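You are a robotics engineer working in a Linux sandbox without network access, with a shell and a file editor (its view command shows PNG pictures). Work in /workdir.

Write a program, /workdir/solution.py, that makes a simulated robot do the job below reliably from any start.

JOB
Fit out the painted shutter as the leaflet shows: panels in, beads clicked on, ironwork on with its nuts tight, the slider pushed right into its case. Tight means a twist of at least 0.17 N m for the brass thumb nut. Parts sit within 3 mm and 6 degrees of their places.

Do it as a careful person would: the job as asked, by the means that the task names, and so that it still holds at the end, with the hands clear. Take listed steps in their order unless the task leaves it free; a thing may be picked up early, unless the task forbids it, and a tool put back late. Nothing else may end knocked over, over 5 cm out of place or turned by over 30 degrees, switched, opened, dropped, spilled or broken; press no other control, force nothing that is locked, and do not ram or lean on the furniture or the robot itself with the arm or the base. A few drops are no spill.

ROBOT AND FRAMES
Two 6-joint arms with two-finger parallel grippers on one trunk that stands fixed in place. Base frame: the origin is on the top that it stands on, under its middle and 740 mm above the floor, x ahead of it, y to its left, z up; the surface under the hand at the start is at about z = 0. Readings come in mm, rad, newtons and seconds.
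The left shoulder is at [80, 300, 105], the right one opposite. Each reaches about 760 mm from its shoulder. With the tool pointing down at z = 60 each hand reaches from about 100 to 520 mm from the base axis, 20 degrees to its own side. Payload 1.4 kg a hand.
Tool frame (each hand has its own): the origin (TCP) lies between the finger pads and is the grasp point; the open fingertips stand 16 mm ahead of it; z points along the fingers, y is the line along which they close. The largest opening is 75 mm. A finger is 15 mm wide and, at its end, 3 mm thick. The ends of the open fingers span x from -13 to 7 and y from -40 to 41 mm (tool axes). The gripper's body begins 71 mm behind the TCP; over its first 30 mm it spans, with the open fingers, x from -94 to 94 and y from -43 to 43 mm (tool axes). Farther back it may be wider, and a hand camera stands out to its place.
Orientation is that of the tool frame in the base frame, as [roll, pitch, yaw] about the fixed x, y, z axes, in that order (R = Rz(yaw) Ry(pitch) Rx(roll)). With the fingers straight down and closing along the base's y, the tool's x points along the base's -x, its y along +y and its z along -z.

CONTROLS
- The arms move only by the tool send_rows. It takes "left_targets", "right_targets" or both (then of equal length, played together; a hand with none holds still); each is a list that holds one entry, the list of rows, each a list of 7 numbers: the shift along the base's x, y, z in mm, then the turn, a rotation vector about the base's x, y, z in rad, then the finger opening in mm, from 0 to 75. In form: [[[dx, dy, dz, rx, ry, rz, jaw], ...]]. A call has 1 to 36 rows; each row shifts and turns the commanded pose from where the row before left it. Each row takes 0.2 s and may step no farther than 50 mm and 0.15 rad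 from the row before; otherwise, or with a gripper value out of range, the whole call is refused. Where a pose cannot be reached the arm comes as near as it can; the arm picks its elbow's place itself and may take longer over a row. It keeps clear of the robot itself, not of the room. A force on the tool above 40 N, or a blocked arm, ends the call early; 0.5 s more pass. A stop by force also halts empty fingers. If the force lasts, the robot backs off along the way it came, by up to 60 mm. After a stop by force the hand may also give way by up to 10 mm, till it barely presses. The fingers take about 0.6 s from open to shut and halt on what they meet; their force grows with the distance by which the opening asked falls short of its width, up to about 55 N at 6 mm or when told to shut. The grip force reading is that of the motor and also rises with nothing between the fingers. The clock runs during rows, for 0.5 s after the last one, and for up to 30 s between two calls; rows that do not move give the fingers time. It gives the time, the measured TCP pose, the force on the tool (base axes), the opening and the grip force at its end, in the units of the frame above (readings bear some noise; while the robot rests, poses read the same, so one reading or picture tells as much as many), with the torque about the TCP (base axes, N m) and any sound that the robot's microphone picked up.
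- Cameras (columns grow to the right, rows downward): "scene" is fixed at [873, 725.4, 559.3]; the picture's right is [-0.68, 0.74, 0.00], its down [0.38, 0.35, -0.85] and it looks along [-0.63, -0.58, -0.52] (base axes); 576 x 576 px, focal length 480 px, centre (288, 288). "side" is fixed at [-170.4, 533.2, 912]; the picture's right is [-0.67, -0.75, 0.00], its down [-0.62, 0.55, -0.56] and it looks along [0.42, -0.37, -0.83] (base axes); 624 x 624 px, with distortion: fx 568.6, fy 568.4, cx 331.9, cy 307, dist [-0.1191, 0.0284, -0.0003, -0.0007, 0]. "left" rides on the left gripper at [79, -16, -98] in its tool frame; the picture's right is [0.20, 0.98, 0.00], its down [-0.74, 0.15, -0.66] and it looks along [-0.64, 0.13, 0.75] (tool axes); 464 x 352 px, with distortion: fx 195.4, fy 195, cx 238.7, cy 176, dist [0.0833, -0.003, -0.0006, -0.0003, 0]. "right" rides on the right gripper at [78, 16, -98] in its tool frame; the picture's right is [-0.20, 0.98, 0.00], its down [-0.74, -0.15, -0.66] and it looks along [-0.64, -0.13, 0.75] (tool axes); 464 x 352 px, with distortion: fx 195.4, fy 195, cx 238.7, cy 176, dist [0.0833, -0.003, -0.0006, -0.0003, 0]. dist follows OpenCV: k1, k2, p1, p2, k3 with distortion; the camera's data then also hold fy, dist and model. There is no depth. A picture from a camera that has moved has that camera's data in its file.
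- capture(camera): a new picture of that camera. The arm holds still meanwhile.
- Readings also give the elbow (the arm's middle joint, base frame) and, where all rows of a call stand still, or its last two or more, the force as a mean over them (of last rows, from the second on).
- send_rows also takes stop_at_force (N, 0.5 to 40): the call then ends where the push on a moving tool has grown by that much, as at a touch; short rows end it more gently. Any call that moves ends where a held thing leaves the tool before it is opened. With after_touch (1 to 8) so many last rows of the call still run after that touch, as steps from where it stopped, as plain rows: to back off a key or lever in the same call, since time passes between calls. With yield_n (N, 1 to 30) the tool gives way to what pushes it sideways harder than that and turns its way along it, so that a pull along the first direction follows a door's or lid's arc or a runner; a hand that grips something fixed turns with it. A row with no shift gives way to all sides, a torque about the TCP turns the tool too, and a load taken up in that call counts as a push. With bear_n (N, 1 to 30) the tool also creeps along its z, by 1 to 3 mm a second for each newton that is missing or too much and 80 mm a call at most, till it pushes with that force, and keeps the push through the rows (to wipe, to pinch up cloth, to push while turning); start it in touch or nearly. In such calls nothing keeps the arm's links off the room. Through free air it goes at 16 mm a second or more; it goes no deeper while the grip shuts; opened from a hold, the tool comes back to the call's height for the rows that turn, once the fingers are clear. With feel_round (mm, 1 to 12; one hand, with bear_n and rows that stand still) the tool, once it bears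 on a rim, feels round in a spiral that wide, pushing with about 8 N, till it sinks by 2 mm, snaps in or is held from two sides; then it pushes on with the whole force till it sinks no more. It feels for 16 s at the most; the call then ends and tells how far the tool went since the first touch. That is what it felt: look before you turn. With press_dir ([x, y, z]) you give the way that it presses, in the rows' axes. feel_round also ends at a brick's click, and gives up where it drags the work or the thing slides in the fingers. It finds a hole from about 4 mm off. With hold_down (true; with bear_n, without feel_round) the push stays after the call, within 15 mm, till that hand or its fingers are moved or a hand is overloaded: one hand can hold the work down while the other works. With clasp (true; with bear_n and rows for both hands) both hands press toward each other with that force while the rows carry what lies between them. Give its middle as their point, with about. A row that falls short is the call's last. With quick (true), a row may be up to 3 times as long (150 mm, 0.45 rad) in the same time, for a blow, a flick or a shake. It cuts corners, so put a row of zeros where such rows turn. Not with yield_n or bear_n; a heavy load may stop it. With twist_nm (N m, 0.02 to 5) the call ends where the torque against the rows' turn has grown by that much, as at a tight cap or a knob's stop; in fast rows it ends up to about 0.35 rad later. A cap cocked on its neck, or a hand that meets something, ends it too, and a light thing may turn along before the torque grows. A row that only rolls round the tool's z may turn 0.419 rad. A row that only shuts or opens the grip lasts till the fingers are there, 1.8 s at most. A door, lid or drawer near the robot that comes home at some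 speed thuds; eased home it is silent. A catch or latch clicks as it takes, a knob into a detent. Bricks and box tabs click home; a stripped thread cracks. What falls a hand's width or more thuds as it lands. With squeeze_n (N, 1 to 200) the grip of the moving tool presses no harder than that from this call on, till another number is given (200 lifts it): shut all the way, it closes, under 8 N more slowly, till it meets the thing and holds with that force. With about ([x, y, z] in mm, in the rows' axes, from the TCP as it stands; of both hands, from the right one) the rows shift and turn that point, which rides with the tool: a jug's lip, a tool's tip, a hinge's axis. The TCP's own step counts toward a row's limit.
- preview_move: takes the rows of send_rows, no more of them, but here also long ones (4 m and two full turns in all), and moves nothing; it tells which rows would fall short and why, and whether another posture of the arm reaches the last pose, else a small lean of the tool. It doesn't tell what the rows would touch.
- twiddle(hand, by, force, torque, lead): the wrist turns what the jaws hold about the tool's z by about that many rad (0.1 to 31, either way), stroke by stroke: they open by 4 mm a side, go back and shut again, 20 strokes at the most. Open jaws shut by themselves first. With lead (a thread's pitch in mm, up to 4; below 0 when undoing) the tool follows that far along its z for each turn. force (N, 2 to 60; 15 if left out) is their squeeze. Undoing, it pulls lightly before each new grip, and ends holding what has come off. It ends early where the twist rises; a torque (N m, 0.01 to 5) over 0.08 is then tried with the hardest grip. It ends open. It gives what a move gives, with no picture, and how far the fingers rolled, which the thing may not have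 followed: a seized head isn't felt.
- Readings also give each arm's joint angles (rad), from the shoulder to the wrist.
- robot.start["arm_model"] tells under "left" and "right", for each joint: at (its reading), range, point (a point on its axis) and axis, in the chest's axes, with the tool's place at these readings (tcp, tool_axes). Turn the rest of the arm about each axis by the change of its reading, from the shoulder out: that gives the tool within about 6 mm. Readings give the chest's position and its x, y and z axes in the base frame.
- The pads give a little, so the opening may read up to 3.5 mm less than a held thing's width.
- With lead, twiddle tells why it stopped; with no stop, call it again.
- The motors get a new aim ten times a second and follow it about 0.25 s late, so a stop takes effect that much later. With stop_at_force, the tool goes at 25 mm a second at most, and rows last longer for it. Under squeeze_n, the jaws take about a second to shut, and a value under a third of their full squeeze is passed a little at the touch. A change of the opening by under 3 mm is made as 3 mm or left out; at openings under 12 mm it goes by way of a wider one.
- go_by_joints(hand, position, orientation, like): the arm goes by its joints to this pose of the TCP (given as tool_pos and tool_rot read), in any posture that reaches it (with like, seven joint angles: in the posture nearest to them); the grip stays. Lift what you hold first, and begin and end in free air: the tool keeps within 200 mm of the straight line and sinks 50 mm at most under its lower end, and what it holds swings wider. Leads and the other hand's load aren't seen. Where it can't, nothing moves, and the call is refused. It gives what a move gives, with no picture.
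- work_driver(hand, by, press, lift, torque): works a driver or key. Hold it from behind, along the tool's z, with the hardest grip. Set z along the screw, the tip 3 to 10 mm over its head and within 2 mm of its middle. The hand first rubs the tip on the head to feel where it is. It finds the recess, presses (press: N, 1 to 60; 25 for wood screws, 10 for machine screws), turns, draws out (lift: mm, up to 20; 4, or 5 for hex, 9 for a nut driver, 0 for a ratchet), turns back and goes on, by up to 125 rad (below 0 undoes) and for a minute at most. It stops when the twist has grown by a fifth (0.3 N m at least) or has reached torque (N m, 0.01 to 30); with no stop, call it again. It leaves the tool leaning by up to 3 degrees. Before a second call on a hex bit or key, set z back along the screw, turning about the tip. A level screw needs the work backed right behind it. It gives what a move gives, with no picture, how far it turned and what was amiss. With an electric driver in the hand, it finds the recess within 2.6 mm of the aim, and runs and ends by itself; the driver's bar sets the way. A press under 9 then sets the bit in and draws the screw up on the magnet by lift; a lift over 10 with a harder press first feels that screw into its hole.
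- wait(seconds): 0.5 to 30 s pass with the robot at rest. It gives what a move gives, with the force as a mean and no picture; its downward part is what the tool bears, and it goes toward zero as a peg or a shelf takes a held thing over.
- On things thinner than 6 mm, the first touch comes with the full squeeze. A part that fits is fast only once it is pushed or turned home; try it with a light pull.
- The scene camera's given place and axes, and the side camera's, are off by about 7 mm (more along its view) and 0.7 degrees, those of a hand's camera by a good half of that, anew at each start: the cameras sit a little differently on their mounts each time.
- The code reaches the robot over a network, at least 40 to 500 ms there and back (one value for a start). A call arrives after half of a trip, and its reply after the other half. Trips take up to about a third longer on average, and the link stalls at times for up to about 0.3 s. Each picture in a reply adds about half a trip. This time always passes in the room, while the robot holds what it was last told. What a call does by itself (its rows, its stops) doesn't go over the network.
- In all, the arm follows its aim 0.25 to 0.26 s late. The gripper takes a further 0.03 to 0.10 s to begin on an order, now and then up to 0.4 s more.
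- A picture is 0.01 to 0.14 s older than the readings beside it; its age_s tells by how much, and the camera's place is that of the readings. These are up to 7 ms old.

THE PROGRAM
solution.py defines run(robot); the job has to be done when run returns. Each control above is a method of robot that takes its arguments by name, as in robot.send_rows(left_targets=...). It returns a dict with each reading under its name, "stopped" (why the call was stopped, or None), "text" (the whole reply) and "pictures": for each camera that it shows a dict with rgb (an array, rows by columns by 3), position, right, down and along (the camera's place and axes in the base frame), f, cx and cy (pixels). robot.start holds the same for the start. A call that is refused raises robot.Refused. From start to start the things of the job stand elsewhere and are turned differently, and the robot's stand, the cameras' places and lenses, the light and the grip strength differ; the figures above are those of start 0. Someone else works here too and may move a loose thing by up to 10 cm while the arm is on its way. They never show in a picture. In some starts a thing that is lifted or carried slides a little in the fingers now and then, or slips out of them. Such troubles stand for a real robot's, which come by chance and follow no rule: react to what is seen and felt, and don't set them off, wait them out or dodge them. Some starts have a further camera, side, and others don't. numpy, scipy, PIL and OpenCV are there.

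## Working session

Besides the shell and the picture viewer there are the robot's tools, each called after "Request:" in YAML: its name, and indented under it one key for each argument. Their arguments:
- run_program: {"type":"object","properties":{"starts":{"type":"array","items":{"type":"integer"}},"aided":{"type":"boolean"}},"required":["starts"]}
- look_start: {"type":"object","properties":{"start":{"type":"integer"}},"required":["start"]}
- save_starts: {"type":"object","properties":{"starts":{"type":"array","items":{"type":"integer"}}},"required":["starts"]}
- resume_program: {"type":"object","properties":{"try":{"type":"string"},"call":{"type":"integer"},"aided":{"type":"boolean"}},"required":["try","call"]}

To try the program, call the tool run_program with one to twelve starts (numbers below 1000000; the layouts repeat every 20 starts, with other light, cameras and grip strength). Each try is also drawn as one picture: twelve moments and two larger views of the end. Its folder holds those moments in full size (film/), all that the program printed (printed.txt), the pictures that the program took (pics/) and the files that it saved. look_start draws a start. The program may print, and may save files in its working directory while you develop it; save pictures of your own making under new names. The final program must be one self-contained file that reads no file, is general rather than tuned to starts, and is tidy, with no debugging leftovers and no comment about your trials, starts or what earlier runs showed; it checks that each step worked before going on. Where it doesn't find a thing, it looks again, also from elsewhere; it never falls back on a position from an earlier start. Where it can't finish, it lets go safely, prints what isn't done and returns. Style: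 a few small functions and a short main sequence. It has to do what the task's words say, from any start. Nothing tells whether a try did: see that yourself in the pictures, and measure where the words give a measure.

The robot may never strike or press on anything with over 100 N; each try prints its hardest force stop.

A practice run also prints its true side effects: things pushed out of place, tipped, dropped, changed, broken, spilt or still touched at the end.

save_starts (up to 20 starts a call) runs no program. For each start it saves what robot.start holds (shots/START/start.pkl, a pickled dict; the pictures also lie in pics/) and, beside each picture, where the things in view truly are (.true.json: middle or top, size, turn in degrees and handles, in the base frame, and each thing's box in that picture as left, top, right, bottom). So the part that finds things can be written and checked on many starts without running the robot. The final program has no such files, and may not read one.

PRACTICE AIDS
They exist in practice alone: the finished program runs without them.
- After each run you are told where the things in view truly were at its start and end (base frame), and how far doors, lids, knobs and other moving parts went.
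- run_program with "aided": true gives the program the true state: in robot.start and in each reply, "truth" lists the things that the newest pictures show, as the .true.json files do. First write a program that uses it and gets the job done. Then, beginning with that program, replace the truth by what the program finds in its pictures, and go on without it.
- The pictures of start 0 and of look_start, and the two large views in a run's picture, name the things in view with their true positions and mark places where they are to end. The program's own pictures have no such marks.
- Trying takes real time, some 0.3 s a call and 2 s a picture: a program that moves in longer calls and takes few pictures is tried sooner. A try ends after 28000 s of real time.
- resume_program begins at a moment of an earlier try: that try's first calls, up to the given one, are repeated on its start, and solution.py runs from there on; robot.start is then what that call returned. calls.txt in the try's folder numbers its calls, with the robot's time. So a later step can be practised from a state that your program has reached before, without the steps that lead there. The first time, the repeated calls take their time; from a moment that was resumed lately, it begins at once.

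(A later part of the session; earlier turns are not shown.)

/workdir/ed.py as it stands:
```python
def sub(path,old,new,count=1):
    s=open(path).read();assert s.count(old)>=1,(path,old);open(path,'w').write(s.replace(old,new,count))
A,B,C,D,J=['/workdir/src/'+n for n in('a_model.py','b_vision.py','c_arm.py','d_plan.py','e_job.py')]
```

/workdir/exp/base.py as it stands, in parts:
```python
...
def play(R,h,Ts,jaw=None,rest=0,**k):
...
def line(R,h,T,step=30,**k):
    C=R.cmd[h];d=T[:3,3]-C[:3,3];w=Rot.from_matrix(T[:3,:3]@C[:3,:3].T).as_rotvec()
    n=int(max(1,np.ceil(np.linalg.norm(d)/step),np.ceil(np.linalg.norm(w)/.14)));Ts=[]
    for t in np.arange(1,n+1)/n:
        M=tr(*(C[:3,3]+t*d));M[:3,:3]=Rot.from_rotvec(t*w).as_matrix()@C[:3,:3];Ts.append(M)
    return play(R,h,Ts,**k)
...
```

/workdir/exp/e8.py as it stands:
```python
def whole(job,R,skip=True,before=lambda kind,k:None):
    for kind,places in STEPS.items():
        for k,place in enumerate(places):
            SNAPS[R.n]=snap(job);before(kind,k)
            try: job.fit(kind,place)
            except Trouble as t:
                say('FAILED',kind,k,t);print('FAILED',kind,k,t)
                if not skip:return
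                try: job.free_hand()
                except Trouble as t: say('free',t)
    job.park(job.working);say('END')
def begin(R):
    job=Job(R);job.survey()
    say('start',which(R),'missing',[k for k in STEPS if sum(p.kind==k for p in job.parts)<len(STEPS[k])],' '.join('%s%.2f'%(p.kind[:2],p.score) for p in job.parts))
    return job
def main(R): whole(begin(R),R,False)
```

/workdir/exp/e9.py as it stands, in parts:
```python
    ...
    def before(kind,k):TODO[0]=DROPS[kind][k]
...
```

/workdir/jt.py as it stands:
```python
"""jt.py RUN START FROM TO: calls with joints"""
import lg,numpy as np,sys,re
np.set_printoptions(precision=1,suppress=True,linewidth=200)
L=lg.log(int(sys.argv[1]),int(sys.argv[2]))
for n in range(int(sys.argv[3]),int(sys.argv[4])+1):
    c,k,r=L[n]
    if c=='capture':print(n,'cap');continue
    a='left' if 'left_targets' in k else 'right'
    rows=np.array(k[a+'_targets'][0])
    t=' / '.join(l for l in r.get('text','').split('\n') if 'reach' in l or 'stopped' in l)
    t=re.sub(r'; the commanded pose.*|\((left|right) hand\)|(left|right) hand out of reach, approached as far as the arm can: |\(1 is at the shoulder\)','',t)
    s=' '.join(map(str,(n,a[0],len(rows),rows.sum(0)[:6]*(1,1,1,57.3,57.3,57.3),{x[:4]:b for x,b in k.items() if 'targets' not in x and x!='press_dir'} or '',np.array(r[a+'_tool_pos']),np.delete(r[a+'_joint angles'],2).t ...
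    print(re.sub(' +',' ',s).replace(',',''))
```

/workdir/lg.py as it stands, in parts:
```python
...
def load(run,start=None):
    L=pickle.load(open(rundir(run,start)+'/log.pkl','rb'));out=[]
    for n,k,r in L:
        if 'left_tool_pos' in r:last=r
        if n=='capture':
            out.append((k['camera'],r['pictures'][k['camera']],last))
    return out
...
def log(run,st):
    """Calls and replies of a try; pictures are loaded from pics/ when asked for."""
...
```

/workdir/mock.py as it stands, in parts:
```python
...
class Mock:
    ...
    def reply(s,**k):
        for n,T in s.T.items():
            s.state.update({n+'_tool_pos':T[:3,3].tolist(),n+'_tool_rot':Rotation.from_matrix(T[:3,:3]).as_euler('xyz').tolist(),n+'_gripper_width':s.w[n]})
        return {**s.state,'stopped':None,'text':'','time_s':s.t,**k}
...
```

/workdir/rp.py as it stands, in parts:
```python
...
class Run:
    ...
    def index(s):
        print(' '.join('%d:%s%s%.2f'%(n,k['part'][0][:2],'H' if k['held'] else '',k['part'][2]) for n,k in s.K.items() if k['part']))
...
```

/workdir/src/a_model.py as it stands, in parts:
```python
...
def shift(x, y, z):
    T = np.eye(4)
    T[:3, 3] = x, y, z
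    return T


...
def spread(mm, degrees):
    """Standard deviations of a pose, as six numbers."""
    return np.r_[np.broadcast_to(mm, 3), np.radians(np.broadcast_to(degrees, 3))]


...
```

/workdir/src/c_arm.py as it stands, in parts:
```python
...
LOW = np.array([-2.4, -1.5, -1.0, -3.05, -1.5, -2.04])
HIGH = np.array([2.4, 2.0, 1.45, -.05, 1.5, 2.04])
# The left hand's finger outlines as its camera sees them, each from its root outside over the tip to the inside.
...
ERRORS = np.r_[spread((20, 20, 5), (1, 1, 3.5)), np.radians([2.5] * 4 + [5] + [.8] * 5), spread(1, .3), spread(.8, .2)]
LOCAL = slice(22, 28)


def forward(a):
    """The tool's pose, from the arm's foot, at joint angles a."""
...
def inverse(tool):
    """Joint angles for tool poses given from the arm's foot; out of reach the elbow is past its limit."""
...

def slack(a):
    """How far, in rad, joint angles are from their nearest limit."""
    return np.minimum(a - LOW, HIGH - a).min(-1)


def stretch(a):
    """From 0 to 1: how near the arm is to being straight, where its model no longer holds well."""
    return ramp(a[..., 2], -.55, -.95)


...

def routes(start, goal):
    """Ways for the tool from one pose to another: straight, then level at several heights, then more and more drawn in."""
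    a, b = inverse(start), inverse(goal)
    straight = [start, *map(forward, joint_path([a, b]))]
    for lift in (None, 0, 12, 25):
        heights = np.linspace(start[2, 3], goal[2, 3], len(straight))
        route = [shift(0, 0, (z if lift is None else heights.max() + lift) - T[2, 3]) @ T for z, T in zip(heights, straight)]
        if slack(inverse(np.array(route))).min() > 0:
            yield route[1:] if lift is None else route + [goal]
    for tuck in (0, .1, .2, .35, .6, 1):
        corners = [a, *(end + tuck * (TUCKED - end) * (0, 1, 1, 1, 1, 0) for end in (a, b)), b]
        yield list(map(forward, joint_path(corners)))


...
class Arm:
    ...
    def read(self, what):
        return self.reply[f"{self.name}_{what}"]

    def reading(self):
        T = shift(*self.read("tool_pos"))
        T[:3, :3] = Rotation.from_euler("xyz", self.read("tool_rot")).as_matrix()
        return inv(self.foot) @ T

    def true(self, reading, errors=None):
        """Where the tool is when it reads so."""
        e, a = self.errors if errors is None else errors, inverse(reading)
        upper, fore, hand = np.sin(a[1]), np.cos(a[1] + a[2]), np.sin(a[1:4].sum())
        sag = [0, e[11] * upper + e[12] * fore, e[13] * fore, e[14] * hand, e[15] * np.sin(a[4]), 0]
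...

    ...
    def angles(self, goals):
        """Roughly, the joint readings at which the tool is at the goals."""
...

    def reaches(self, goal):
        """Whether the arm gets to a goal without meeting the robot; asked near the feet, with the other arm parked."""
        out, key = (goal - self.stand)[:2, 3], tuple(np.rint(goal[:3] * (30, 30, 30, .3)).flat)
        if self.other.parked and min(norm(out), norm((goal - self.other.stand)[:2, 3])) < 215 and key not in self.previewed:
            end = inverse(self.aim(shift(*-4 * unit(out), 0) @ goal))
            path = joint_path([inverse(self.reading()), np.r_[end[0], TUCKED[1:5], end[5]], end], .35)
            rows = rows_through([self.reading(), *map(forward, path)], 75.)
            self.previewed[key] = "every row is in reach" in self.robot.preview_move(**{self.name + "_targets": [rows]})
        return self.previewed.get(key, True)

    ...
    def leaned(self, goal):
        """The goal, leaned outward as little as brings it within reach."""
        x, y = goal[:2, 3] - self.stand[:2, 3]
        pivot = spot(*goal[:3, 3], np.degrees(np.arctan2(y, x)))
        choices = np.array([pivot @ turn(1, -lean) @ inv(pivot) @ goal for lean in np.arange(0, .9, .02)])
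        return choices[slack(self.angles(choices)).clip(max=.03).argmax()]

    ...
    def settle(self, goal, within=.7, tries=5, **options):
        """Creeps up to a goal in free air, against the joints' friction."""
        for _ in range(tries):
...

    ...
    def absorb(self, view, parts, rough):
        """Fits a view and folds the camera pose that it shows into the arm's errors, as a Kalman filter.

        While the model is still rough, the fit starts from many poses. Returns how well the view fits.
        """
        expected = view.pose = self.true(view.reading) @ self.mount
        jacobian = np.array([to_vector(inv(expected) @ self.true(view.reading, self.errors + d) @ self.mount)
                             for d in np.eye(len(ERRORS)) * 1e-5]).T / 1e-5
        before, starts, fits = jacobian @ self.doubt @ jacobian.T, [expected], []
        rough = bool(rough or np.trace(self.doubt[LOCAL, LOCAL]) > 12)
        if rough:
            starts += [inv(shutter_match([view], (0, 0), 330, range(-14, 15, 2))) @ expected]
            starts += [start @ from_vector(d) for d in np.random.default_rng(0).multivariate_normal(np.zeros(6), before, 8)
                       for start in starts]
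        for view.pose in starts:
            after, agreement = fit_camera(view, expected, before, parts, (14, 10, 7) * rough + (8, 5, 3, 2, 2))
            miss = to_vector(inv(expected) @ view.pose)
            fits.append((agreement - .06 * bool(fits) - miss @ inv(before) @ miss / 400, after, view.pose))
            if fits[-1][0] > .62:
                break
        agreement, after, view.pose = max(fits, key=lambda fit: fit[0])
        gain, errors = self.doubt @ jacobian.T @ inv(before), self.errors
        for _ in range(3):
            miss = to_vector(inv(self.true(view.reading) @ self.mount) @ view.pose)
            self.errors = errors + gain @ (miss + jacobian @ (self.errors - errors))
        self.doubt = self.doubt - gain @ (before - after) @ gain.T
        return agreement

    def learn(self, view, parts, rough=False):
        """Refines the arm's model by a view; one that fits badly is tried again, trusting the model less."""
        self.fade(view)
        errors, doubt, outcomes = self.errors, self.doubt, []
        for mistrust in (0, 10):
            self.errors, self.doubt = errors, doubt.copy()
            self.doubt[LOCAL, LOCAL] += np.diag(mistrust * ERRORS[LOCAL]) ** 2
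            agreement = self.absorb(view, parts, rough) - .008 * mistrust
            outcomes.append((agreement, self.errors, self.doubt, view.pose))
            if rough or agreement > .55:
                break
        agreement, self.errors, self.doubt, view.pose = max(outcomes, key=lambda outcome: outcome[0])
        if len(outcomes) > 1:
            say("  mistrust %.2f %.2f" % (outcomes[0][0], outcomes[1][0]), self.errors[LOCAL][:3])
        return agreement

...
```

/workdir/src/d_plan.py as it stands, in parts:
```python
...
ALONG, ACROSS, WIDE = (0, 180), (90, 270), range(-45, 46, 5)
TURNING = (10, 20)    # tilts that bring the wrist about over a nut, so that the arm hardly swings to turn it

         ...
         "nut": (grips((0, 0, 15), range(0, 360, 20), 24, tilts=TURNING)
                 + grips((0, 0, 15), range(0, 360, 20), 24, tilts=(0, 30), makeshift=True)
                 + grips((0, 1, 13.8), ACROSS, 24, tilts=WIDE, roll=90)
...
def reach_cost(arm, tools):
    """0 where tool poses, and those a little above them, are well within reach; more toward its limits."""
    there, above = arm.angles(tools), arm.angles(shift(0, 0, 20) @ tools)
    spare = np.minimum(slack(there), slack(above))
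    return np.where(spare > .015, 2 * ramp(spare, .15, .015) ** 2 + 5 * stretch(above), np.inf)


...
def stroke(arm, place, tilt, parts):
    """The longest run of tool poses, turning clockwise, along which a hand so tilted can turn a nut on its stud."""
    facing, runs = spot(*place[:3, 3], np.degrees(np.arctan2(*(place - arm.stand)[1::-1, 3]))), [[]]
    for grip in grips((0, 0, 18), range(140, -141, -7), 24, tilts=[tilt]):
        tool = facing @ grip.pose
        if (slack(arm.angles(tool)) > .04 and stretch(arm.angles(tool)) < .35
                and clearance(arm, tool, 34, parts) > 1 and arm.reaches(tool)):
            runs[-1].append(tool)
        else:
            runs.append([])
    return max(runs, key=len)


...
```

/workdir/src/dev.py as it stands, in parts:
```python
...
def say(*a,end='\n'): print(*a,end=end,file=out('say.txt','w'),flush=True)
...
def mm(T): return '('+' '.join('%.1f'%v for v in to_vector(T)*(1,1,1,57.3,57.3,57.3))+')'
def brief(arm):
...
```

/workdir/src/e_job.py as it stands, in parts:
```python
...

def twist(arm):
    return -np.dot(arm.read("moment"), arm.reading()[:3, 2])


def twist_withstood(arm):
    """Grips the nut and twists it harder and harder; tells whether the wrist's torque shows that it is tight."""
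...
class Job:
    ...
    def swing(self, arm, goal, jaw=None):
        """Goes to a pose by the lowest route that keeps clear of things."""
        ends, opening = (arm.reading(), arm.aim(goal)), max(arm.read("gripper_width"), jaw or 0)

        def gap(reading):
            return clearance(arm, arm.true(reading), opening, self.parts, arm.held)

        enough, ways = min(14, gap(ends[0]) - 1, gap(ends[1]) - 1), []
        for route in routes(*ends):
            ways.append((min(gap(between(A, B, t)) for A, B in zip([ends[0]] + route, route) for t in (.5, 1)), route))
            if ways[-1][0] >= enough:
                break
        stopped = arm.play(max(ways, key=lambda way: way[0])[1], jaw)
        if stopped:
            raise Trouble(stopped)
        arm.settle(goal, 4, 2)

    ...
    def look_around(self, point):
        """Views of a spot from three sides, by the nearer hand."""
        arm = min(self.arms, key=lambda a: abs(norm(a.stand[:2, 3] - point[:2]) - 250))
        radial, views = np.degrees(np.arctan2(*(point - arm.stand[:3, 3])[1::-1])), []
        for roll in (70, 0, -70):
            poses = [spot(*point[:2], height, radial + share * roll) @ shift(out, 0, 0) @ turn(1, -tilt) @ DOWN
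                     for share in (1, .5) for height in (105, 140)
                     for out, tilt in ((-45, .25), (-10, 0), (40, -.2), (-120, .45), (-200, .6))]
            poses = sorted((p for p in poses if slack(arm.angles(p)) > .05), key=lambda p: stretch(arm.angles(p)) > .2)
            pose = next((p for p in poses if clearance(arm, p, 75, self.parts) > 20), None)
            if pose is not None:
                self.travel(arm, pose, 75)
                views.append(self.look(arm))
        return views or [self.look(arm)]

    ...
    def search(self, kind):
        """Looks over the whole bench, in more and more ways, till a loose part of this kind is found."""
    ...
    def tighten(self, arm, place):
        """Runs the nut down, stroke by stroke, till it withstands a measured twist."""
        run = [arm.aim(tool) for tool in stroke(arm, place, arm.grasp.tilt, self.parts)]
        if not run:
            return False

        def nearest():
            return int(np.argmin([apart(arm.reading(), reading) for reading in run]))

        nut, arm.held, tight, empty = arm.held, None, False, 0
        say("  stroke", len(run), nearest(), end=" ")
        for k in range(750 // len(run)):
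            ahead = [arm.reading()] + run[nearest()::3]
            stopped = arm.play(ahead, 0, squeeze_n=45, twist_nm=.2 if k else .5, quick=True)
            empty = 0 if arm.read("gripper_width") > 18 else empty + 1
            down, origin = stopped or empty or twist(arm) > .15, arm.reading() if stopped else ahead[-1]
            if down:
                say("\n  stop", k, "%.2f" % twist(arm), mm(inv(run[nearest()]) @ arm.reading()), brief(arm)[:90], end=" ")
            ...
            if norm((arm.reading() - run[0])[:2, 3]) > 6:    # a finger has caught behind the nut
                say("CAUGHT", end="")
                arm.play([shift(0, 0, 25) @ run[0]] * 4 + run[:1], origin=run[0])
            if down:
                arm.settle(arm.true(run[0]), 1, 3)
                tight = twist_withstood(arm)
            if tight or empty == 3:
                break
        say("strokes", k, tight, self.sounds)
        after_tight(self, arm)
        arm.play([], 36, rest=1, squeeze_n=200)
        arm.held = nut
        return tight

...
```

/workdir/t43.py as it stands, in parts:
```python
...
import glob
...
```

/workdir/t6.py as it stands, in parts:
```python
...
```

```bash
cd /workdir && python jt.py 13 11 262 292 | cut -c1-230
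```

```text
262 r 6 [0. 0. 0. 0. 0. 0.] {'bear': 10} [361.8 48.2 73.9] [0.819 0.641 1.169 1.148 1.223 -1.239] F [-0.5 -0.5 11.1] 22.7 
263 r 6 [0. 0. 0. 0. 0. 0.] {'bear': 1} [362. 48.2 74.9] [0.819 0.642 1.164 1.154 1.223 -1.239] F [-0.5 -1. 2.1] 22.7 
264 r 10 [ -2.3 6.9 -3.2 5.8 10.9 -167. ] {'sque': 45 'twis': 0.5 'quic': True} [357.3 56.1 72.7] [0.899 0.752 0.977 1.391 1.888 1.737] F [-0.6 -0.4 4.3] 22.7 
265 r 12 [ 2.4 -5. -0.3 -7.5 -12.9 202.4] {'quic': True} [364. 53. 69.4] [0.822 0.792 0.925 1.456 1.225 -1.895] F [ 0.9 -0.1 0.2] 35.8 
266 r 12 [ -4.1 2. 2. 7.1 13.8 -209.5] {'sque': 45 'twis': 0.2 'quic': True} [365.1 49.8 68. ] [0.822 0.792 0.927 1.456 1.236 -1.862] F [-5.8 -5.3 0.4] 22.7 stopped in row 1 : the torque grew by the amount asked
267 r 3 [-3. 0.3 3.4 0.3 0.5 1.9] {'quic': True} [367.9 54.7 72.5] [0.822 0.796 0.906 1.456 1.23 -1.897] F [-3.3 -5.8 -0.8] 36.0 
268 r 5 [0. 0. 0. 0. 0. 0.] [380.5 54.5 84.7] [0.82 0.792 0.862 1.457 1.281 -1.887] F [ 2.3 -1.4 -1.1] 35.9 row 1 (row 1: joint 4 at its end ; short by 10.0 mm and 0.0 rad)
269 r 2 [-18.4 -4.4 -13.3 -1. 5.1 0.6] [354.8 56. 71.9] [0.826 0.778 0.942 1.461 1.182 -1.908] F [0.2 1.2 0.3] 35.8 
270 r 2 [ 7.3 -5.9 -0.5 -2.2 -1.5 -0.9] [354.8 56. 71.9] [0.826 0.778 0.942 1.461 1.182 -1.908] F [ 0.5 1.3 -1.2] 35.8 row 1 (row 1: joint 4 at its end ; short by 10.0 mm and 0.052 rad)
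271 r 2 [ 7.3 -5.9 -0.5 -2.2 -1.5 -0.9] [359.9 50.2 70.7] [0.82 0.778 0.942 1.461 1.213 -1.899] F [-1. -0.5 -0.6] 35.8 
272 r 1 [0. 0. 0. 0. 0. 0.] {'sque': 200} [359.9 50.4 71.1] [0.822 0.778 0.941 1.461 1.213 -1.894] F [-3.4 -3.8 -0.3] 22.3 
273 r 2 [-0. -0.1 -0. 0. 0.1 -1.7] [359.9 50.4 71.2] [0.822 0.78 0.939 1.461 1.213 -1.88] F [-3. -1.9 0. ] 22.2 
274 r 2 [-0. -0.1 -0. 0. 0.1 -1.7] [360.3 49.9 71.8] [0.819 0.78 0.937 1.459 1.21 -1.862] F [1.3 2.8 0.1] 22.2 
275 r 2 [-0. -0.1 -0. 0. 0.1 -1.7] [360.3 49.7 71.8] [0.819 0.773 0.949 1.445 1.204 -1.834] F [3.1 4.7 0.8] 22.2 
276 r 2 [-0. -0.1 -0. 0. 0.1 -1.7] [360.2 49.6 72.1] [0.817 0.757 0.974 1.419 1.197 -1.796] F [4.4 5. 1.5] 22.2 
277 r 11 [ -0.8 5.5 -0.1 6.2 11.4 -189.7] {'sque': 45 'twis': 0.2 'quic': True} [356.7 52.8 74. ] [0.909 0.576 1.283 1.114 1.929 1.651] F [ 1.5 0.9 -3.8] 23.2 
278 r 12 [ 2.6 -5.1 -0.6 -7.3 -12.4 195.4] {'quic': True} [358. 54.3 74.4] [0.909 0.576 1.283 1.105 1.93 1.651] F [-0.2 1.2 -0.6] 36.1 row 1 (row 1: the arm can't take that pose from this posture; short by 0.0 mm and 0.052 rad)
279 r 2 [ 1.4 0.8 -2.4 -5.1 5.5 1.1] {'sque': 45 'twis': 0.2 'quic': True} [357.9 52.5 73.2] [0.901 0.642 1.168 1.218 1.913 1.641] F [2.8 2.2 2. ] 22.7 
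280 r 12 [ 2.6 -5.1 -0.6 -7.3 -12.4 195.4] {'quic': True} [362.6 43.3 71. ] [0.822 0.702 1.072 1.365 1.257 -1.89] F [ 2.3 1. -0.2] 35.8 
281 r 5 [0. 0. 0. 0. 0. 0.] [357.2 43.2 82.4] [0.822 0.682 1.059 1.393 1.234 -1.894] F [ 0.4 -1. 21.1] 35.8 
282 r 12 [ 2.7 11.8 -11. 5.9 15.5 -209.4] {'sque': 45 'twis': 0.2 'quic': True} [353. 52.5 88. ] [0.817 0.499 1.367 0.871 1.272 -0.545] F [-0.2 -1.5 13. ] 0.0 stopped in row 6 : the held thing left the tool
283 r 6 [ 9.1 -2.4 -16.6 -8. -6.4 72.4] {'quic': True} [353.1 42. 84.3] [0.826 0.733 0.967 1.452 1.22 -1.688] F [ 1.7 -0.7 12.4] 35.9 stopped in row 6 : the force on the tool passed its limit at 64 N (the readings are from after t
284 r 5 [0. 0. 0. 0. 0. 0.] [361.1 50.2 95.3] [0.829 0.745 0.901 1.463 1.23 -1.696] F [ 0.1 0.3 -0.9] 36.0 row 1 (row 1: joint 4 at its end ; short by 5.0 mm and 0.0 rad)
285 r 3 [ 1. -0.1 -23.9 -0.3 0.6 10.3] [361.7 51.2 71.6] [0.826 0.778 0.941 1.459 1.23 -1.913] F [3.8 4.8 0.8] 36.2 
286 r 2 [ 0.4 -1.1 -0.2 -0.6 0.7 -1.2] [362.5 51.3 71.4] [0.826 0.784 0.93 1.461 1.232 -1.894] F [-1.1 0.9 -0.8] 36.0 
287 r 2 [-0.4 -1.2 -0. -0.3 0.6 -0.2] [362.4 51.3 71.4] [0.826 0.784 0.93 1.461 1.232 -1.894] F [-0.1 -0.2 1.3] 36.0 
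288 r 1 [0. 0. 0. 0. 0. 0.] {'sque': 200} [364.8 55.4 72. ] [0.826 0.782 0.934 1.44 1.223 -1.901] F [5.5 7.2 4.3] 22.8 
289 r 2 [-0. -0.1 -0. 0.1 0.1 -1.7] [365. 55.3 72.2] [0.824 0.777 0.941 1.431 1.222 -1.881] F [4.1 7.1 3.8] 22.8 
290 r 2 [-0. -0.1 -0. 0.1 0.1 -1.7] [365. 55.3 72.2] [0.824 0.768 0.956 1.414 1.216 -1.852] F [4.1 6.9 4.2] 22.8 
291 r 2 [-0. -0.1 -0. 0.1 0.1 -1.7] [365. 55.2 72.3] [0.822 0.761 0.967 1.401 1.213 -1.829] F [4.4 6. 4. ] 22.8 
292 r 2 [-0. -0.1 -0. 0.1 0.1 -1.7] [364.9 55.3 72.1] [0.822 0.759 0.972 1.391 1.208 -1.796] F [ 0.4 2.4 -0.6] 22.8 
```

```bash
cd /workdir && cat lg.py; cat > t50.py <<'E'
import lg,glob,re,pickle,numpy as np,collections
np.set_printoptions(precision=2,suppress=True,linewidth=200)
for d in sorted(glob.glob('runs/0*_start*')):
    run,st=int(d[5:8]),int(d.split('start')[1])
    if run<8: continue
    try:L=lg.log(run,st)
    except Exception as e: continue
    try:S=pickle.load(open(d+'/snaps.pkl','rb'));sn=S[min(S)]
    except Exception: sn=None
    seen=set()
    for n,(c,k,r) in enumerate(L):
        if c!='send_rows':continue
        m=re.search(r'\(row \d+: ([^;]*);([^)]*)\)',r['text'].replace('(1 is at the shoulder)',''))
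        if m:
            a='left' if 'left_targets' in k else 'right'
            key=(a,m.group(1))
            if key in seen: continue
            seen.add(key)
            e=[v['errors'][6:11] for v in sn['arms'] if v['name']==a][0] if sn else None
            print(run,st,n,a[0],m.group(1)[:28],m.group(2)[9:],np.delete(r[a+'_joint angles'],2),e)
E
python t50.py | cut -c1-190 | head -50
```

```text
import pickle,cv2,numpy as np,glob
def rundir(run,start=None):
    return glob.glob(f'/workdir/runs/{run:03d}_start{"*" if start is None else start}')[0]
def load(run,start=None):
    L=pickle.load(open(rundir(run,start)+'/log.pkl','rb'));out=[]
    for n,k,r in L:
        if 'left_tool_pos' in r:last=r
        if n=='capture':
            out.append((k['camera'],r['pictures'][k['camera']],last))
    return out
def sheet(ims,path,cols=4,s=1,labels=None,flip=True):
    t=[]
    for i,im in enumerate(ims):
        im=np.ascontiguousarray(im[::-1,::-1,::-1] if flip else im[:,:,::-1])
        if s!=1: im=cv2.resize(im,None,fx=s,fy=s,interpolation=cv2.INTER_CUBIC if s>1 else cv2.INTER_AREA)
        cv2.putText(im,str(labels[i] if labels else i),(5,22),0,.7,(0,255,255),2);t.append(im)
    while len(t)%cols:t.append(t[0]*0)
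    cv2.imwrite(path,np.vstack([np.hstack(t[k:k+cols]) for k in range(0,len(t),cols)]))
def crops(items,path,cols=3,size=(640,480),gam=.65):
    t=[]
    for im,x,y,w in items:
        im=im[::-1,::-1,::-1];h=w*size[1]/size[0];s=size[0]/w
        c=cv2.warpAffine(np.ascontiguousarray(im),np.array([[s,0,-s*(x-w/2)],[0,s,-s*(y-h/2)]]),size,flags=cv2.INTER_CUBIC)
        t.append((255*(c/255.)**gam).astype(np.uint8))
    while len(t)%cols:t.append(t[0]*0)
    cv2.imwrite(path,np.vstack([np.hstack(t[k:k+cols]) for k in range(0,len(t),cols)]))
import json,os
def picture(d,name):
    p=json.load(open(f'{d}/{name}.json'))
    p={k:np.array(v) if isinstance(v,list) else v for k,v in p.items()}
    p['rgb']=cv2.imread(f'{d}/{name}.png')[:,:,::-1].copy();return p
def stream(path):
    out=[]
    with open(path,'rb') as f:
        while True:
            try: out.append(pickle.load(f))
            except Exception: return out
class Pics(dict):
    def __init__(s,d,names): dict.__init__(s,names);s.d=d
    def __getitem__(s,c): return picture(s.d,dict.__getitem__(s,c))
def log(run,st):
    """Calls and replies of a try; pictures are loaded from pics/ when asked for."""
    d=rundir(run,st)
    if os.path.exists(d+'/log.pkl'): return pickle.load(open(d+'/log.pkl','rb'))
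    L=stream(d+'/log.stream')
    os.makedirs(d+'/pics',exist_ok=True)
    names=sorted((f[:-4] for f in os.listdir(d+'/pics') if f.endswith('.png') and not f.startswith('000')),key=lambda f:int(f.split('_')[0]))
    it=iter(names)
    for n,k,r in L:
        if n=='start': r['pictures']=Pics(d,{c:'pics/000_'+c for c in r['pictures']})
        elif n=='capture': r['pictures']=Pics(d,{k['camera']:'pics/'+next(it,'')})
    return L
8 0 494 r the arm would meet the robot  18.0 mm and 0.0 rad [ 1.14 -0.3   2.36  1.03  1.55 -0.33] [0.02 0.02 0.03 0.01 0.01]
8 1 306 r the arm would meet the robot  3.0 mm and 0.0 rad [ 1.4   0.53  1.41  0.61  1.43 -0.1 ] [-0.    0.01 -0.01 -0.03  0.05]
8 1 1034 r joint 4 at its end   4.0 mm and 0.035 rad [ 0.56  0.47  1.41  1.19  1.53 -1.85] [-0.    0.01 -0.01 -0.03  0.05]
8 10 305 l the arm would meet the robot  11.0 mm and 0.0 rad [ 0.42 -0.21  2.35  1.02  1.56 -0.03] None
8 11 675 r joint 4 at its end   2.0 mm and 0.314 rad [0.79 0.98 0.59 1.44 1.56 0.84] None
8 11 681 r the arm can't take that pose  0.0 mm and 0.105 rad [0.84 0.92 0.69 1.43 1.55 0.37] None
8 11 712 l joint 6 at its end   17.0 mm and 0.035 rad [ 1.15  0.33  1.89  0.72  2.2  -1.97] None
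8 11 833 r joint 6 at its end   7.0 mm and 0.192 rad [0.77 0.55 1.34 1.12 1.55 2.05] None
8 16 218 l the arm would meet the robot  9.0 mm and 0.07 rad [ 1.54 -0.29  2.34  1.29  1.83 -0.55] [ 0.01  0.02  0.04  0.02 -0.  ]
8 18 601 l joint 4 at its end   9.0 mm and 0.052 rad [-0.27  0.75  0.92  1.42  1.26 -1.89] [ 0.    0.04  0.07 -0.02  0.02]
8 19 220 l the arm would meet the robot  7.0 mm and 0.0 rad [ 1.08 -0.2   2.34  1.17  1.72 -0.29] [ 0.    0.02  0.03  0.   -0.03]
8 19 2002 r joint 4 at its end   3.0 mm and 0.244 rad [ 0.67  0.83  0.83  1.52  1.58 -0.91] [ 0.    0.02 -0.01 -0.   -0.02]
8 2 330 l the arm would meet the robot  21.0 mm and 0.087 rad [ 1.48 -0.38  2.56  0.76  2.51 -0.17] [ 0.01  0.01  0.   -0.01 -0.03]
8 3 357 l the arm would meet the robot  2.0 mm and 0.105 rad [-0.29 -0.63  2.35  1.33  1.52  0.55] [ 0.01  0.   -0.04  0.01  0.01]
8 3 1387 l joint 4 at its end   5.0 mm and 0.035 rad [0.04 0.34 1.64 1.18 1.54 1.77] [ 0.01  0.   -0.04  0.01  0.01]
8 5 641 r joint 4 at its end   3.0 mm and 0.122 rad [0.46 0.57 1.15 1.4  1.62 0.81] [ 0.01  0.   -0.02  0.01  0.02]
10 1 249 r the arm would meet the robot  6.0 mm and 0.0 rad [ 1.41  0.54  1.41  0.6   1.43 -0.1 ] [-0.    0.01 -0.01 -0.03  0.05]
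10 11 640 r the arm can't take that pose  0.0 mm and 0.052 rad [ 0.86  0.96  0.61  1.39  1.57 -0.02] [ 0.    0.02  0.05 -0.01  0.02]
10 11 645 r joint 4 at its end   3.0 mm and 0.367 rad [ 0.91  0.98  0.57  1.44  1.5  -0.55] [ 0.    0.02  0.05 -0.01  0.02]
10 11 646 r joint 6 at its end   1.0 mm and 0.279 rad [ 0.96  0.62  1.26  1.21  1.59 -2.05] [ 0.    0.02  0.05 -0.01  0.02]
10 15 1672 l the arm would meet the robot  12.0 mm and 0.017 rad [ 1.46 -0.04  1.53  1.39  1.58  1.38] [ 0.01 -0.01 -0.01  0.03 -0.01]
10 16 255 l the arm would meet the robot  30.0 mm and 0.035 rad [-0.31 -0.29  2.42  1.27  1.22  0.56] [ 0.01  0.02  0.04  0.02 -0.  ]
10 18 392 l joint 4 at its end   6.0 mm and 0.035 rad [-0.27  0.75  0.93  1.42  1.26 -1.89] [ 0.    0.03  0.08 -0.02  0.02]
10 18 656 l the arm would meet the robot  11.0 mm and 0.087 rad [ 1.88 -0.23  2.08  1.35  1.62 -0.07] [ 0.    0.03  0.08 -0.02  0.02]
10 2 235 l the arm would meet the robot  5.0 mm and 0.0 rad [ 1.05 -0.32  2.46  0.94  1.62 -0.45] [ 0.01  0.01  0.01 -0.01 -0.03]
11 12 554 r the arm would meet the robot  21.0 mm and 0.0 rad [ 1.49  0.32  1.69  1.17  1.59 -0.01] [ 0.01 -0.   -0.03  0.03  0.08]
11 12 757 l joint 4 at its end   33.0 mm and 0.017 rad [-0.34  0.69  1.78  1.53  0.39 -0.84] [ 0.01  0.01 -0.04 -0.   -0.01]
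11 12 891 r joint 4 at its end   9.0 mm and 0.0 rad [ 0.14  0.79  1.2   1.52  1.94 -0.83] [ 0.01 -0.   -0.03  0.03  0.08]
12 37 892 r joint 6 at its end   7.0 mm and 0.052 rad [ 0.61 -0.34  2.37  1.22  1.8  -1.94] [ 0.01 -0.01 -0.04  0.   -0.01]
12 37 898 r the arm would meet the robot  4.0 mm and 0.017 rad [ 0.61 -0.34  2.36  1.02  1.52 -2.04] [ 0.01 -0.01 -0.04  0.   -0.01]
12 38 4 l joint 4 at its end   5.0 mm and 0.017 rad [-0.57  0.53  0.94  1.44  1.57 -0.  ] [ 0.    0.04  0.07 -0.01  0.02]
13 11 268 r joint 4 at its end   10.0 mm and 0.0 rad [ 0.82  0.79  0.86  1.46  1.28 -1.89] [ 0.01  0.02  0.06 -0.01  0.02]
13 11 278 r the arm can't take that pose  0.0 mm and 0.052 rad [0.91 0.58 1.28 1.1  1.93 1.65] [ 0.01  0.02  0.06 -0.01  0.02]
13 38 4 l joint 4 at its end   5.0 mm and 0.017 rad [-0.57  0.52  0.95  1.44  1.57 -0.  ] [ 0.    0.03  0.07 -0.02  0.02]
13 4 361 l the arm would meet the robot  12.0 mm and 0.052 rad [ 0.78 -0.39  2.67  0.12  2.13  0.61] None
```

```bash
cd /workdir && cat > t51.py <<'E'
import lg,sys,numpy as np
from scipy.spatial.transform import Rotation
for st in (37,38):
    L=lg.log(13,st);line=None
    for n,(c,k,r) in enumerate(L):
        if c!='send_rows':continue
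        a='left' if 'left_targets' in k else 'right'
        rows=np.array(k[a+'_targets'][0]);R=Rotation.from_euler('xyz',r[a+'_tool_rot']).as_matrix()
        M=np.array(r[a+'_moment']);F=np.array(r[a+'_force'])
        old=-M@R[:,2];new=(M+np.cross(-.009*R[:,2],F))[2]
        if k.get('squeeze_n')==200 and rows[0,6]==0: line=[(old,new)]
        elif line is not None and rows[0,6]==0 and len(rows)==2: line.append((old,new))
        elif line:
            print(st,n,'old',' '.join('%.2f'%o for o,_ in line));print('       new',' '.join('%.2f'%o for _,o in line));line=None
        if k.get('squeeze_n')==45: print('[%.2f %.2f%s]'%(old,new,'S' if r['stopped'] else ''),end='')
E
python t51.py | sed 's/0\.\([0-9]\)/.\1/g'| cut -c1-330
```

```text
[.04 .03][.01 .01][-.02 -.03S]37 339 old -.06 .01 .07 .03 -.08
       new -.04 -.00 .05 -.01 -.02
[.03 .01][-.04 -.00][.08 .04][.09 .08][-.04 -.05S]37 355 old .05 .06 .05 .04 .03
       new .06 .05 .03 .04 .02
[-.00 .02][.07 .04][.06 .03][.01 .06][.27 .27]37 376 old .02 .07 .20 .17 .16 .08 .13 .12 .18 .31 .37
       new .02 .14 .22 .21 .17 .07 .16 .16 .20 .34 .42
[.04 .04][.01 .08][.14 .04][-.01 .05][.04 .05][-.02 .03][-.07 .02][-.03 -.00][.10 .05][.09 .06][-.17 -.13S]37 434 old .01 .03 .04 .10 .07
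       new -.03 .04 .12 .06 .14
[-.27 -.30S]37 442 old -.04 .04 .19 .39
       new -.04 .08 .26 .36
[.01 .02][.00 .03][.03 .05][.07 .04][.04 .05][.07 .09][.03 .04][.08 .03][.03 .05][.07 .01][.42 .42]37 498 old .05 .10 .34 .26
       new .08 .15 .32 .32
[.00 .02][.04 .03][.10 .07][-.01 -.02S]37 547 old .03 .02 .03 -.04 -.01
       new .02 .03 .03 .03 .03
[.06 .04][.06 .06][.03 .03][.05 .07][-.06 -.03S]37 562 old .02 .01 -.02 -.03 .06
       new .03 .04 .02 .00 .05
[.06 .05][.01 .00][.25 .24]37 573 old .06 .17 .29 .34
       new .02 .15 .28 .38
[.03 .04][.06 .06][.04 .03][.04 .02][.03 .04][-.00 -.04][-.00 .06][.09 .05][-.02 .05][.03 .03][-.07 -.02][.00 .07][-.01 .03][.08 .05][.03 .06][.02 .03][.04 .05][-.09 .01][.01 .06][.08 .03][.04 .08][.09 .03][.02 .03][-.04 .00][.11 .02S]37 659 old -.11 -.01 -.08 -.04 .06
       new -.04 .00 -.02 .01 .01
[-.08 .03][.05 .01][-.03 .04][-.00 .03][.09 .02S]37 674 old -.05 .10 .09 -.09 .02
       new -.02 -.01 .01 .03 .04
[-.08 .03][.06 .02][.13 .09][.09 .06][-.14 -.07S]37 690 old -.03 -.12 -.07 -.08 .07
       new .03 -.00 .05 .03 .07
[.08 .05][.12 .10][.36 .42]37 700 old -.03 .08 .24 .39
       new .05 .18 .31 .39
[.03 .03][.02 .03][-.02 -.02S]38 253 old .02 .03 .02 .01 .06
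       new .02 .02 .02 .01 .06
[-.05 .01][.03 .05][.07 .06][-.04 .02][-.01 -.00][-.02 .03][.02 -.02S]38 272 old .05 .06 .12 .03 -.03
       new .07 .02 .08 .05 .03
[-.27 -.26S]38 280 old -.07 .15 .18 .28 .37
       new -.04 .13 .21 .28 .37
[.09 .01][-.15 .01][-.07 -.01S]38 325 old -.07 .06 .08 .05 .07
       new -.07 .05 .01 .05 .04
[.09 .00][-.04 .08][.02 .03][-.09 .03][-.02 .01][.04 .03][-.09 .05][.04 .05][.00 .01][-.08 .06][-.28 -.34S]38 354 old .03 .11 .09 .03 .07
       new .00 .24 .24 .17 .16
[-.44 -.50S]38 361 old .09 .10 .30 .35
       new .03 .21 .27 .37
[.09 .07][-.00 -.00][.03 .08][.04 .08][.02 .02][.05 .05][.10 .05][.01 .02][.05 .04][-.00 .05][.05 .07][.02 .01][.09 .05][.02 -.03][-.03 .04][.00 .06][.09 .05][.01 .04][.10 .04][.00 .03S]38 496 old -.06 .04 .00 .00 -.01
       new -.02 .03 .03 .05 .01
[-.01 .08][.27 .27]38 505 old -.02 .07 .15 .33 .25
       new .01 .08 .21 .30 .30
[.07 .05][.09 .03][.13 .03][-.07 .04][.11 .05][.04 .05][-.02 .09][-.11 -.04S]38 584 old .09 -.03 .02 .06 .07
       new -.01 .05 .02 -.02 .00
[.03 .05][-.01 .08][-.05 -.01][.08 .06][-.02 .08][-.07 .02][.18 .20]38 604 old .01 .12 .21 .26 .30
       new .06 .16 .11 .21 .23
[.01 .04][.05 .05][.08 .08][.02 .06][-.01 -.01][.04 .03][.02 .03][-.03 .02][.02 .05][-.03 -.02S]38 683 old .07 .05 .09 -.04 .03
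       new .02 .02 .06 .03 .03
[-.24 -.25S]38 699 old .00 .17 .28 .26 .20 .22 .12 .12 .22 .19 .31 .36
       new -.00 .18 .24 .30 .25 .20 .17 .16 .20 .21 .27 .36
```

```bash
cd /workdir && rm -rf tmp/src_run13 && cp -r src tmp/src_run13 && python - <<'E'
from ed import *
# joint limits bind both as read and truly
sub(C,'HIGH = np.array([2.4, 2.0, 1.45, -.05, 1.5, 2.04])','HIGH = np.array([2.4, 2.0, 1.45, -.06, 1.5, 2.04])')
sub(C,'''def slack(a):
    """How far, in rad, joint angles are from their nearest limit."""
    return np.minimum(a - LOW, HIGH - a).min(-1)


''','')
sub(C,'def routes(start, goal):','def routes(arm, start, goal):')
sub(C,'if slack(inverse(np.array(route))).min() > 0:','if arm.slack(inverse(np.array(route))).min() > min(0, arm.slack(a) - .001):')
sub(C,'''    def reaches(self, goal):''','''    def slack(self, angles):
        """How far, in rad, joint readings are from the nearest limit; these bind both the read and the true angles."""
        zeros = np.r_[0, self.errors[6:11]]
        return np.minimum(angles + zeros.clip(max=0) - LOW, HIGH - angles - zeros.clip(0)).min(-1)

    def reaches(self, goal):''')
sub(C,'choices[slack(self.angles(choices))','choices[self.slack(self.angles(choices))')
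sub(D,'np.minimum(slack(there), slack(above))','np.minimum(arm.slack(there), arm.slack(above))')
sub(D,'''        if (slack(arm.angles(tool)) > .04 and stretch(arm.angles(tool)) < .35
                and clearance''','''        above = arm.angles(shift(0, 0, 15) @ tool)
        if (arm.slack(above) > .06 and stretch(above) < .25
                and clearance''')
sub(J,'routes(*ends)','routes(arm, *ends)')
sub(J,'if slack(arm.angles(p)) > .05)','if arm.slack(arm.angles(p)) > .05)')
sub(J,'''def twist(arm):
    return -np.dot(arm.read("moment"), arm.reading()[:3, 2])
''','''def twist(arm):
    return arm.read("moment")[2]
''')
s=open(J).read()
a=s.index('        nut, arm.held, tight, empty = arm.held');b=s.index('        say("strokes", k')
s=s[:a]+'''        def astray():
            return "out of reach" in arm.reply["text"] or norm((arm.reading() - run[nearest()])[:3, 3]) > 8

        nut, arm.held, tight = arm.held, None, False
        say("  stroke", len(run), nearest(), end=" ")
        for k in range(750 // len(run)):
            ahead = [arm.reading()] + run[nearest()::3]
            stopped = arm.play(ahead, 0, squeeze_n=45, twist_nm=.2 if k else .5, quick=True)
            if arm.read("gripper_width") < 18 or astray():
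                say("ASTRAY", mm(inv(run[nearest()]) @ arm.reading()), brief(arm))
                break
            down, origin = stopped or twist(arm) > .15, arm.reading() if stopped else ahead[-1]
            if down:
                say("\\n  stop", k, "%.2f" % twist(arm), mm(inv(run[nearest()]) @ arm.reading()), brief(arm)[:90], end=" ")
            if arm.play([origin] + run[nearest()::-3] + run[:1], 36, origin=origin, quick=True) or astray():
                say("CAUGHT", mm(inv(run[nearest()]) @ arm.reading()), brief(arm))
                break
            say("[%.0f]" % norm((arm.reading() - run[0])[:3, 3]), end="")
            if down:
                arm.settle(arm.true(run[0]), 1, 3)
                tight = twist_withstood(arm)
            if tight:
                break
'''+s[b:]
open(J,'w').write(s)
# mistrust
sub(C,'LOCAL = slice(22, 28)\n','''LOCAL = slice(22, 28)
# Added doubts for a view that fits badly, each with its price: the model fails near there, or the board has been pushed.
MISTRUST = [(np.r_[np.zeros(22), spread(8, 2)], .08), (np.r_[spread((30, 30, 0), (0, 0, 4)), np.zeros(22)], .1)]
''')
sub(C,'rough = bool(rough or np.trace(self.doubt[LOCAL, LOCAL]) > 12)','rough = bool(rough or np.trace(before[:3, :3]) > 20)')
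sub(C,'''        for mistrust in (0, 10):
            self.errors, self.doubt = errors, doubt.copy()
            self.doubt[LOCAL, LOCAL] += np.diag(mistrust * ERRORS[LOCAL]) ** 2
            agreement = self.absorb(view, parts, rough) - .008 * mistrust
            outcomes.append((agreement, self.errors, self.doubt, view.pose))
            if rough or agreement > .55:
                break
''','''        for mistrust, price in [(0 * ERRORS, 0)] + MISTRUST:
            self.errors, self.doubt = errors, doubt + np.diag(mistrust ** 2)
            outcomes.append((self.absorb(view, parts, rough) - price, self.errors, self.doubt, view.pose))
            if rough or outcomes[0][0] > .55:
                break
''')
sub(C,'say("  mistrust %.2f %.2f" % (outcomes[0][0], outcomes[1][0]), self.errors[LOCAL][:3])','say("  mistrust %.2f %.2f %.2f" % tuple(o[0] for o in outcomes), self.errors[LOCAL][:3])')
E
grep -n "[^.]slack(" src/[a-e]_*.py exp/e8.py mock.py; python t43.py; cat mock.py | head -60
```

```text
src/c_arm.py:152:    def slack(self, angles):
mock.py:39:            if slack(inverse(inv(s.arms[n].foot)@T))<-.01:print('   unreachable row',inverse(inv(s.arms[n].foot)@T).round(2))
010 0  | l362 33/31 | r429 33/29 | l174 33/13 | l268 33/31 r424 33/29 | l317 33/31 r370 33/31
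010 1  | l387 33/28 | r398 33/29 | l204 34/30 | l322 32/32 r369 33/31 | l374 32/30 r317 33/31
010 10  | l424 32/28 | r379 33/31 | l243 33/31 r485 0/19 | l361 32/31 r339 33/31 | l413 32/28 r288 33/31
010 11  | l301 32/31 | l382 32/30 r472 27/25 | l135 13/11 | l153 13/11 r518 0/9 | l196 32/30 r460 31/27
010 15  | l307 33/31 | l434 30/26 r415 28/26 | l120 11/9 | l211 34/30 r442 20/23 | l263 33/31 r385 32/29
010 16  | l381 33/31 | r400 32/31 | l197 33/31 | l312 33/31 r375 32/31 | l365 33/31 r323 32/31
010 17  | r389 33/27 | r353 33/31 | l406 33/31 r282 33/31 | r178 33/13 | r164 15/12
010 18  | l354 33/31 | l467 0/24 r453 0/21 | l167 17/12 | l239 33/31 r460 0/20 | l285 33/31 r405 32/28
010 19  | l372 32/31 | l502 0/1 r434 33/27 | l184 33/30 | l276 32/30 r425 33/29 | l325 32/30 r371 33/31
010 2  | l372 33/31 | r419 33/28 | l184 34/30 | l287 33/31 r406 33/29 | l337 33/31 r353 33/31
010 3  | l359 32/32 | l458 0/16 r475 0/24 | l176 33/14 | l229 33/31 r486 0/21 | l272 33/31 r431 33/29
010 5  | r394 32/30 | r343 33/31 | l384 32/29 r296 32/31 | r182 33/30 | r161 14/11
011 12  | l425 33/27 | r395 32/30 | l248 33/31 r478 0/17 | l372 33/31 r336 32/30 | l425 33/27 r289 32/30
011 13  | l422 33/29 | r383 33/31 | l247 33/31 r466 0/17 | l375 33/31 r324 33/31 | l429 33/29 r276 33/31
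011 6  | l370 33/31 | r423 33/27 | l182 33/30 | l282 33/31 r412 33/29 | l332 33/31 r358 33/31
011 9  | l350 33/31 | r413 30/26 | l162 14/11 | l264 33/31 r413 32/28 | l315 32/31 r358 32/31
012 14  | l371 33/31 | r436 31/27 | l183 33/30 | l274 33/31 r428 33/28 | l322 33/31 r374 33/31
012 37  | r400 33/28 | r360 33/31 | l404 33/31 r292 33/31 | r189 33/31 | r174 33/13
012 38  | l366 33/31 | l478 0/24 r460 0/21 | l180 33/14 | l250 33/30 r462 0/19 | l295 32/30 r407 32/28
"""dev only: kinematic stand-in for logic tests.  python mock.py START [slip_every]"""
import sys,pickle,copy,os,numpy as np,cv2
sys.path.insert(0,'/workdir')
import solution as S
from solution import *
from t6 import true_parts
from off import frame_truth
RGB=np.array([np.exp(c[0]/.45-(c[1]+c[2])/3)*np.exp([c[1],0,c[2]])-8 for c in COLOURS]);RGB[BENCH]=(110,95,78);RGB[STEEL]=(190,190,195);RGB[BLACK]=(40,40,40)
class Mock:
    class Refused(Exception):pass
    def __init__(s,st,slip=0):
        s.start=pickle.load(open(f'/workdir/shots/{st}/start.pkl','rb'));s.state={k:v for k,v in s.start.items() if k!='pictures'}
        s.W=shift(*frame_truth(st),0);s.arms={n:Arm(s,n,set()) for n in('left','right')};s.T={n:a.foot@a.reading() for n,a in s.arms.items()}
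        s.parts=[Part(k,spot(x,y,ground(np.array([[x,y,0.]]))[0],yaw+(90 if k=='short bead' else 0))) for k,x,y,yaw in true_parts(st)]
        s.parts+=[Part('nut',spot(x,-418,9)) for x in(-25,31,87,143)]
        for p in s.parts:
            if st in(2,19) and p.kind=='short bead' and p.pose[0,3]<-150:p.pose=resting(p.shape,spot(-170,140,0,90)@rolled(p.kind,90),[])[0]
        s.held={n:None for n in s.arms};s.w={n:75. for n in s.arms};s.t=0;s.slip=slip;s.picks=0;s.turned=0;s.rng=np.random.default_rng(st);s.doom=None
    def reply(s,**k):
        for n,T in s.T.items():
            s.state.update({n+'_tool_pos':T[:3,3].tolist(),n+'_tool_rot':Rotation.from_matrix(T[:3,:3]).as_euler('xyz').tolist(),n+'_gripper_width':s.w[n]})
        return {**s.state,'stopped':None,'text':'','time_s':s.t,**k}
    def drop(s,n,tumble=False):
        p=s.held[n][0];s.held[n]=None
        if min(norm((p.pose-q)[:3,3]) for q in STEPS[p.kind])<7 and p.pose[2,2]>.9:
            p.pose=min((v for q in STEPS[p.kind] for v in variants(p.kind,q)),key=lambda v:apart(v,p.pose));return
        roll=stance(p.kind,p.pose) if not tumble else s.rng.choice((0,*ROLLS.get(p.kind,())))
        print('   mock drop',p.kind,roll,p.middle()) if tumble or roll else 0
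        p.pose=resting(p.shape,spot(*p.middle()[:2],0,heading(p.pose)+tumble*s.rng.uniform(-40,40))@laid(p.kind,roll),[q for q in s.parts if q is not p])[-1]
    def send_rows(s,**k):
        n='left' if 'left_targets' in k else 'right';rows=k[n+'_targets'][0];out={};assert 1<=len(rows)<=36
        for r in rows:
            q=3 if k.get('quick') else 1
            if norm(r[:3])>50*q or norm(r[3:6])>.15*q:raise s.Refused('row too long')
            T=s.T[n].copy();T[:3,3]+=r[:3];T[:3,:3]=cv2.Rodrigues(np.array(r[3:6]))[0]@T[:3,:3];s.T[n]=T;s.t+=.2;tool=inv(s.W)@T
            if s.held[n]:
                p=s.held[n][0];q=min(STEPS[p.kind],key=lambda q:norm((q-p.pose)[:3,3]));d=(tool@s.held[n][1]-q)[:3,3];out_,_,last=ENTRIES[p.kind];last=last*(s.turned<1)
                if norm(d)<16 and d@out_<last:T[:3,3]+=out_*(last-d@out_);tool=inv(s.W)@T
            if slack(inverse(inv(s.arms[n].foot)@T))<-.01:print('   unreachable row',inverse(inv(s.arms[n].foot)@T).round(2))
            if r[6]==0 and not s.held[n]:
                s.w[n]=0
                for p in s.parts:
                    for g in GRIPS[p.kind]:
                        if norm((p.pose@g.pose-tool)[:3,3])<6 and abs((p.pose@g.pose)[:3,1]@tool[:3,1])>.95:s.held[n]=(p,inv(tool)@p.pose);s.w[n]=g.width-1
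                if 'squeeze_n' not in k:
                    s.picks+=1;s.turned=0;s.doom=int(s.rng.integers(3,14)) if s.slip and s.picks%s.slip==0 else None
            elif r[6]>0:
                s.w[n]=r[6]
                if s.held[n]:s.drop(n)
            if s.held[n]:
                s.held[n][0].pose=tool@s.held[n][1]
                if s.doom is not None:
                    s.doom-=1
                    if s.doom<0:s.drop(n,True);s.w[n]=0;s.doom=None;return s.reply(stopped='it left the tool')
                if 'twist_nm' in k:
                    s.turned-=r[5]
                    if s.turned>39:return s.reply(stopped='twist')
        s.state[n+'_moment']=[0,0,.3*(s.turned>39)]
        if k.get('bear_n',0)>17:out['heard']='snap'
        return s.reply(**out)
```

```bash
cd /workdir && python - <<'E'
from ed import *
sub(D,'TURNING = (10, 20) ','TURNING = (10, 20, 30) ')
sub(D,'tilts=(0, 30), makeshift=True','tilts=[0], makeshift=True')
sub('mock.py','if slack(inverse','if s.arms[n].slack(inverse')
E
python t43.py | cut -d'|' -f1,3,4 | grep -E " (3|18|38|11|15|19) "; sed -n 60,100p mock.py
```

```text
        return s.reply(**out)
    def preview_move(s,**k):
        assert len(list(k.values())[0][0])<=36;s.previews=getattr(s,'previews',0)+1;return {'every row is in reach':1,'text':''}
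    def twiddle(s,**k):return s.reply(stopped='twist')
    def capture(s,camera):
        a=s.arms[camera];cam=s.T[camera]@a.given_mount;pic=dict(s.start['pictures'][camera]);pic.update(position=cam[:3,3],right=cam[:3,0],down=cam[:3,1],along=cam[:3,2])
        v=View(pic);u=np.stack(np.meshgrid(np.arange(0,464,2)+.5,np.arange(0,352,2)+.5),-1).reshape(-1,1,2)
        K=np.array([[v.focal[0],0,v.centre[0]],[0,v.focal[1],v.centre[1]],[0,0,1]]);rays=np.c_[cv2.undistortPoints(u,K,v.lens)[:,0],np.ones(len(u))]
        back=inv(cam)@s.W;_,m,nr=cast([(SHUTTER,back)]+[(p.shape,back@p.pose) for p in s.parts],rays)
        im=cv2.resize((RGB[m]*(.7+.35*abs(nr@back[:3,2]))[:,None]).reshape(176,232,3).clip(0,255).astype(np.uint8),(464,352),interpolation=cv2.INTER_LINEAR)
        for f in v.pixels(carry(inv(a.given_mount),a.fingers(s.w[camera]))):cv2.fillPoly(im,[np.rint(16*np.vstack([f,(f[-1,0],400),(f[0,0],400)])).astype(np.int32)],(25,25,25),cv2.LINE_AA,4)
        pic['rgb']=im;return {'pictures':{camera:pic}}
if __name__=='__main__':
    m=Mock(int(sys.argv[1]),int(sys.argv[2]) if len(sys.argv)>2 else 0);d=f'/workdir/tmp/mock{sys.argv[1]}';os.makedirs(d,exist_ok=True);os.chdir(d);S.say=lambda *a,end='\n':print(*a,end=end,flush=True);S.run(m)
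    print('left over:',[(p.kind,p.pose[:3,3]) for p in m.parts if min(norm((p.pose-q)[:3,3]) for q in STEPS[p.kind])>3][:4],'time',m.t,'previews',getattr(m,'previews',0))Traceback (most recent call last):
  File "/workdir/t43.py", line 18, in <module>
    if max(n):s+=' %s%3.0f %d/%d'%(arm.name[0],r,*n)
                 ~~~~~~~~~~~~~~~~^~~~~~~~~~~~~~~~~~~
TypeError: not all arguments converted during string formatting
```

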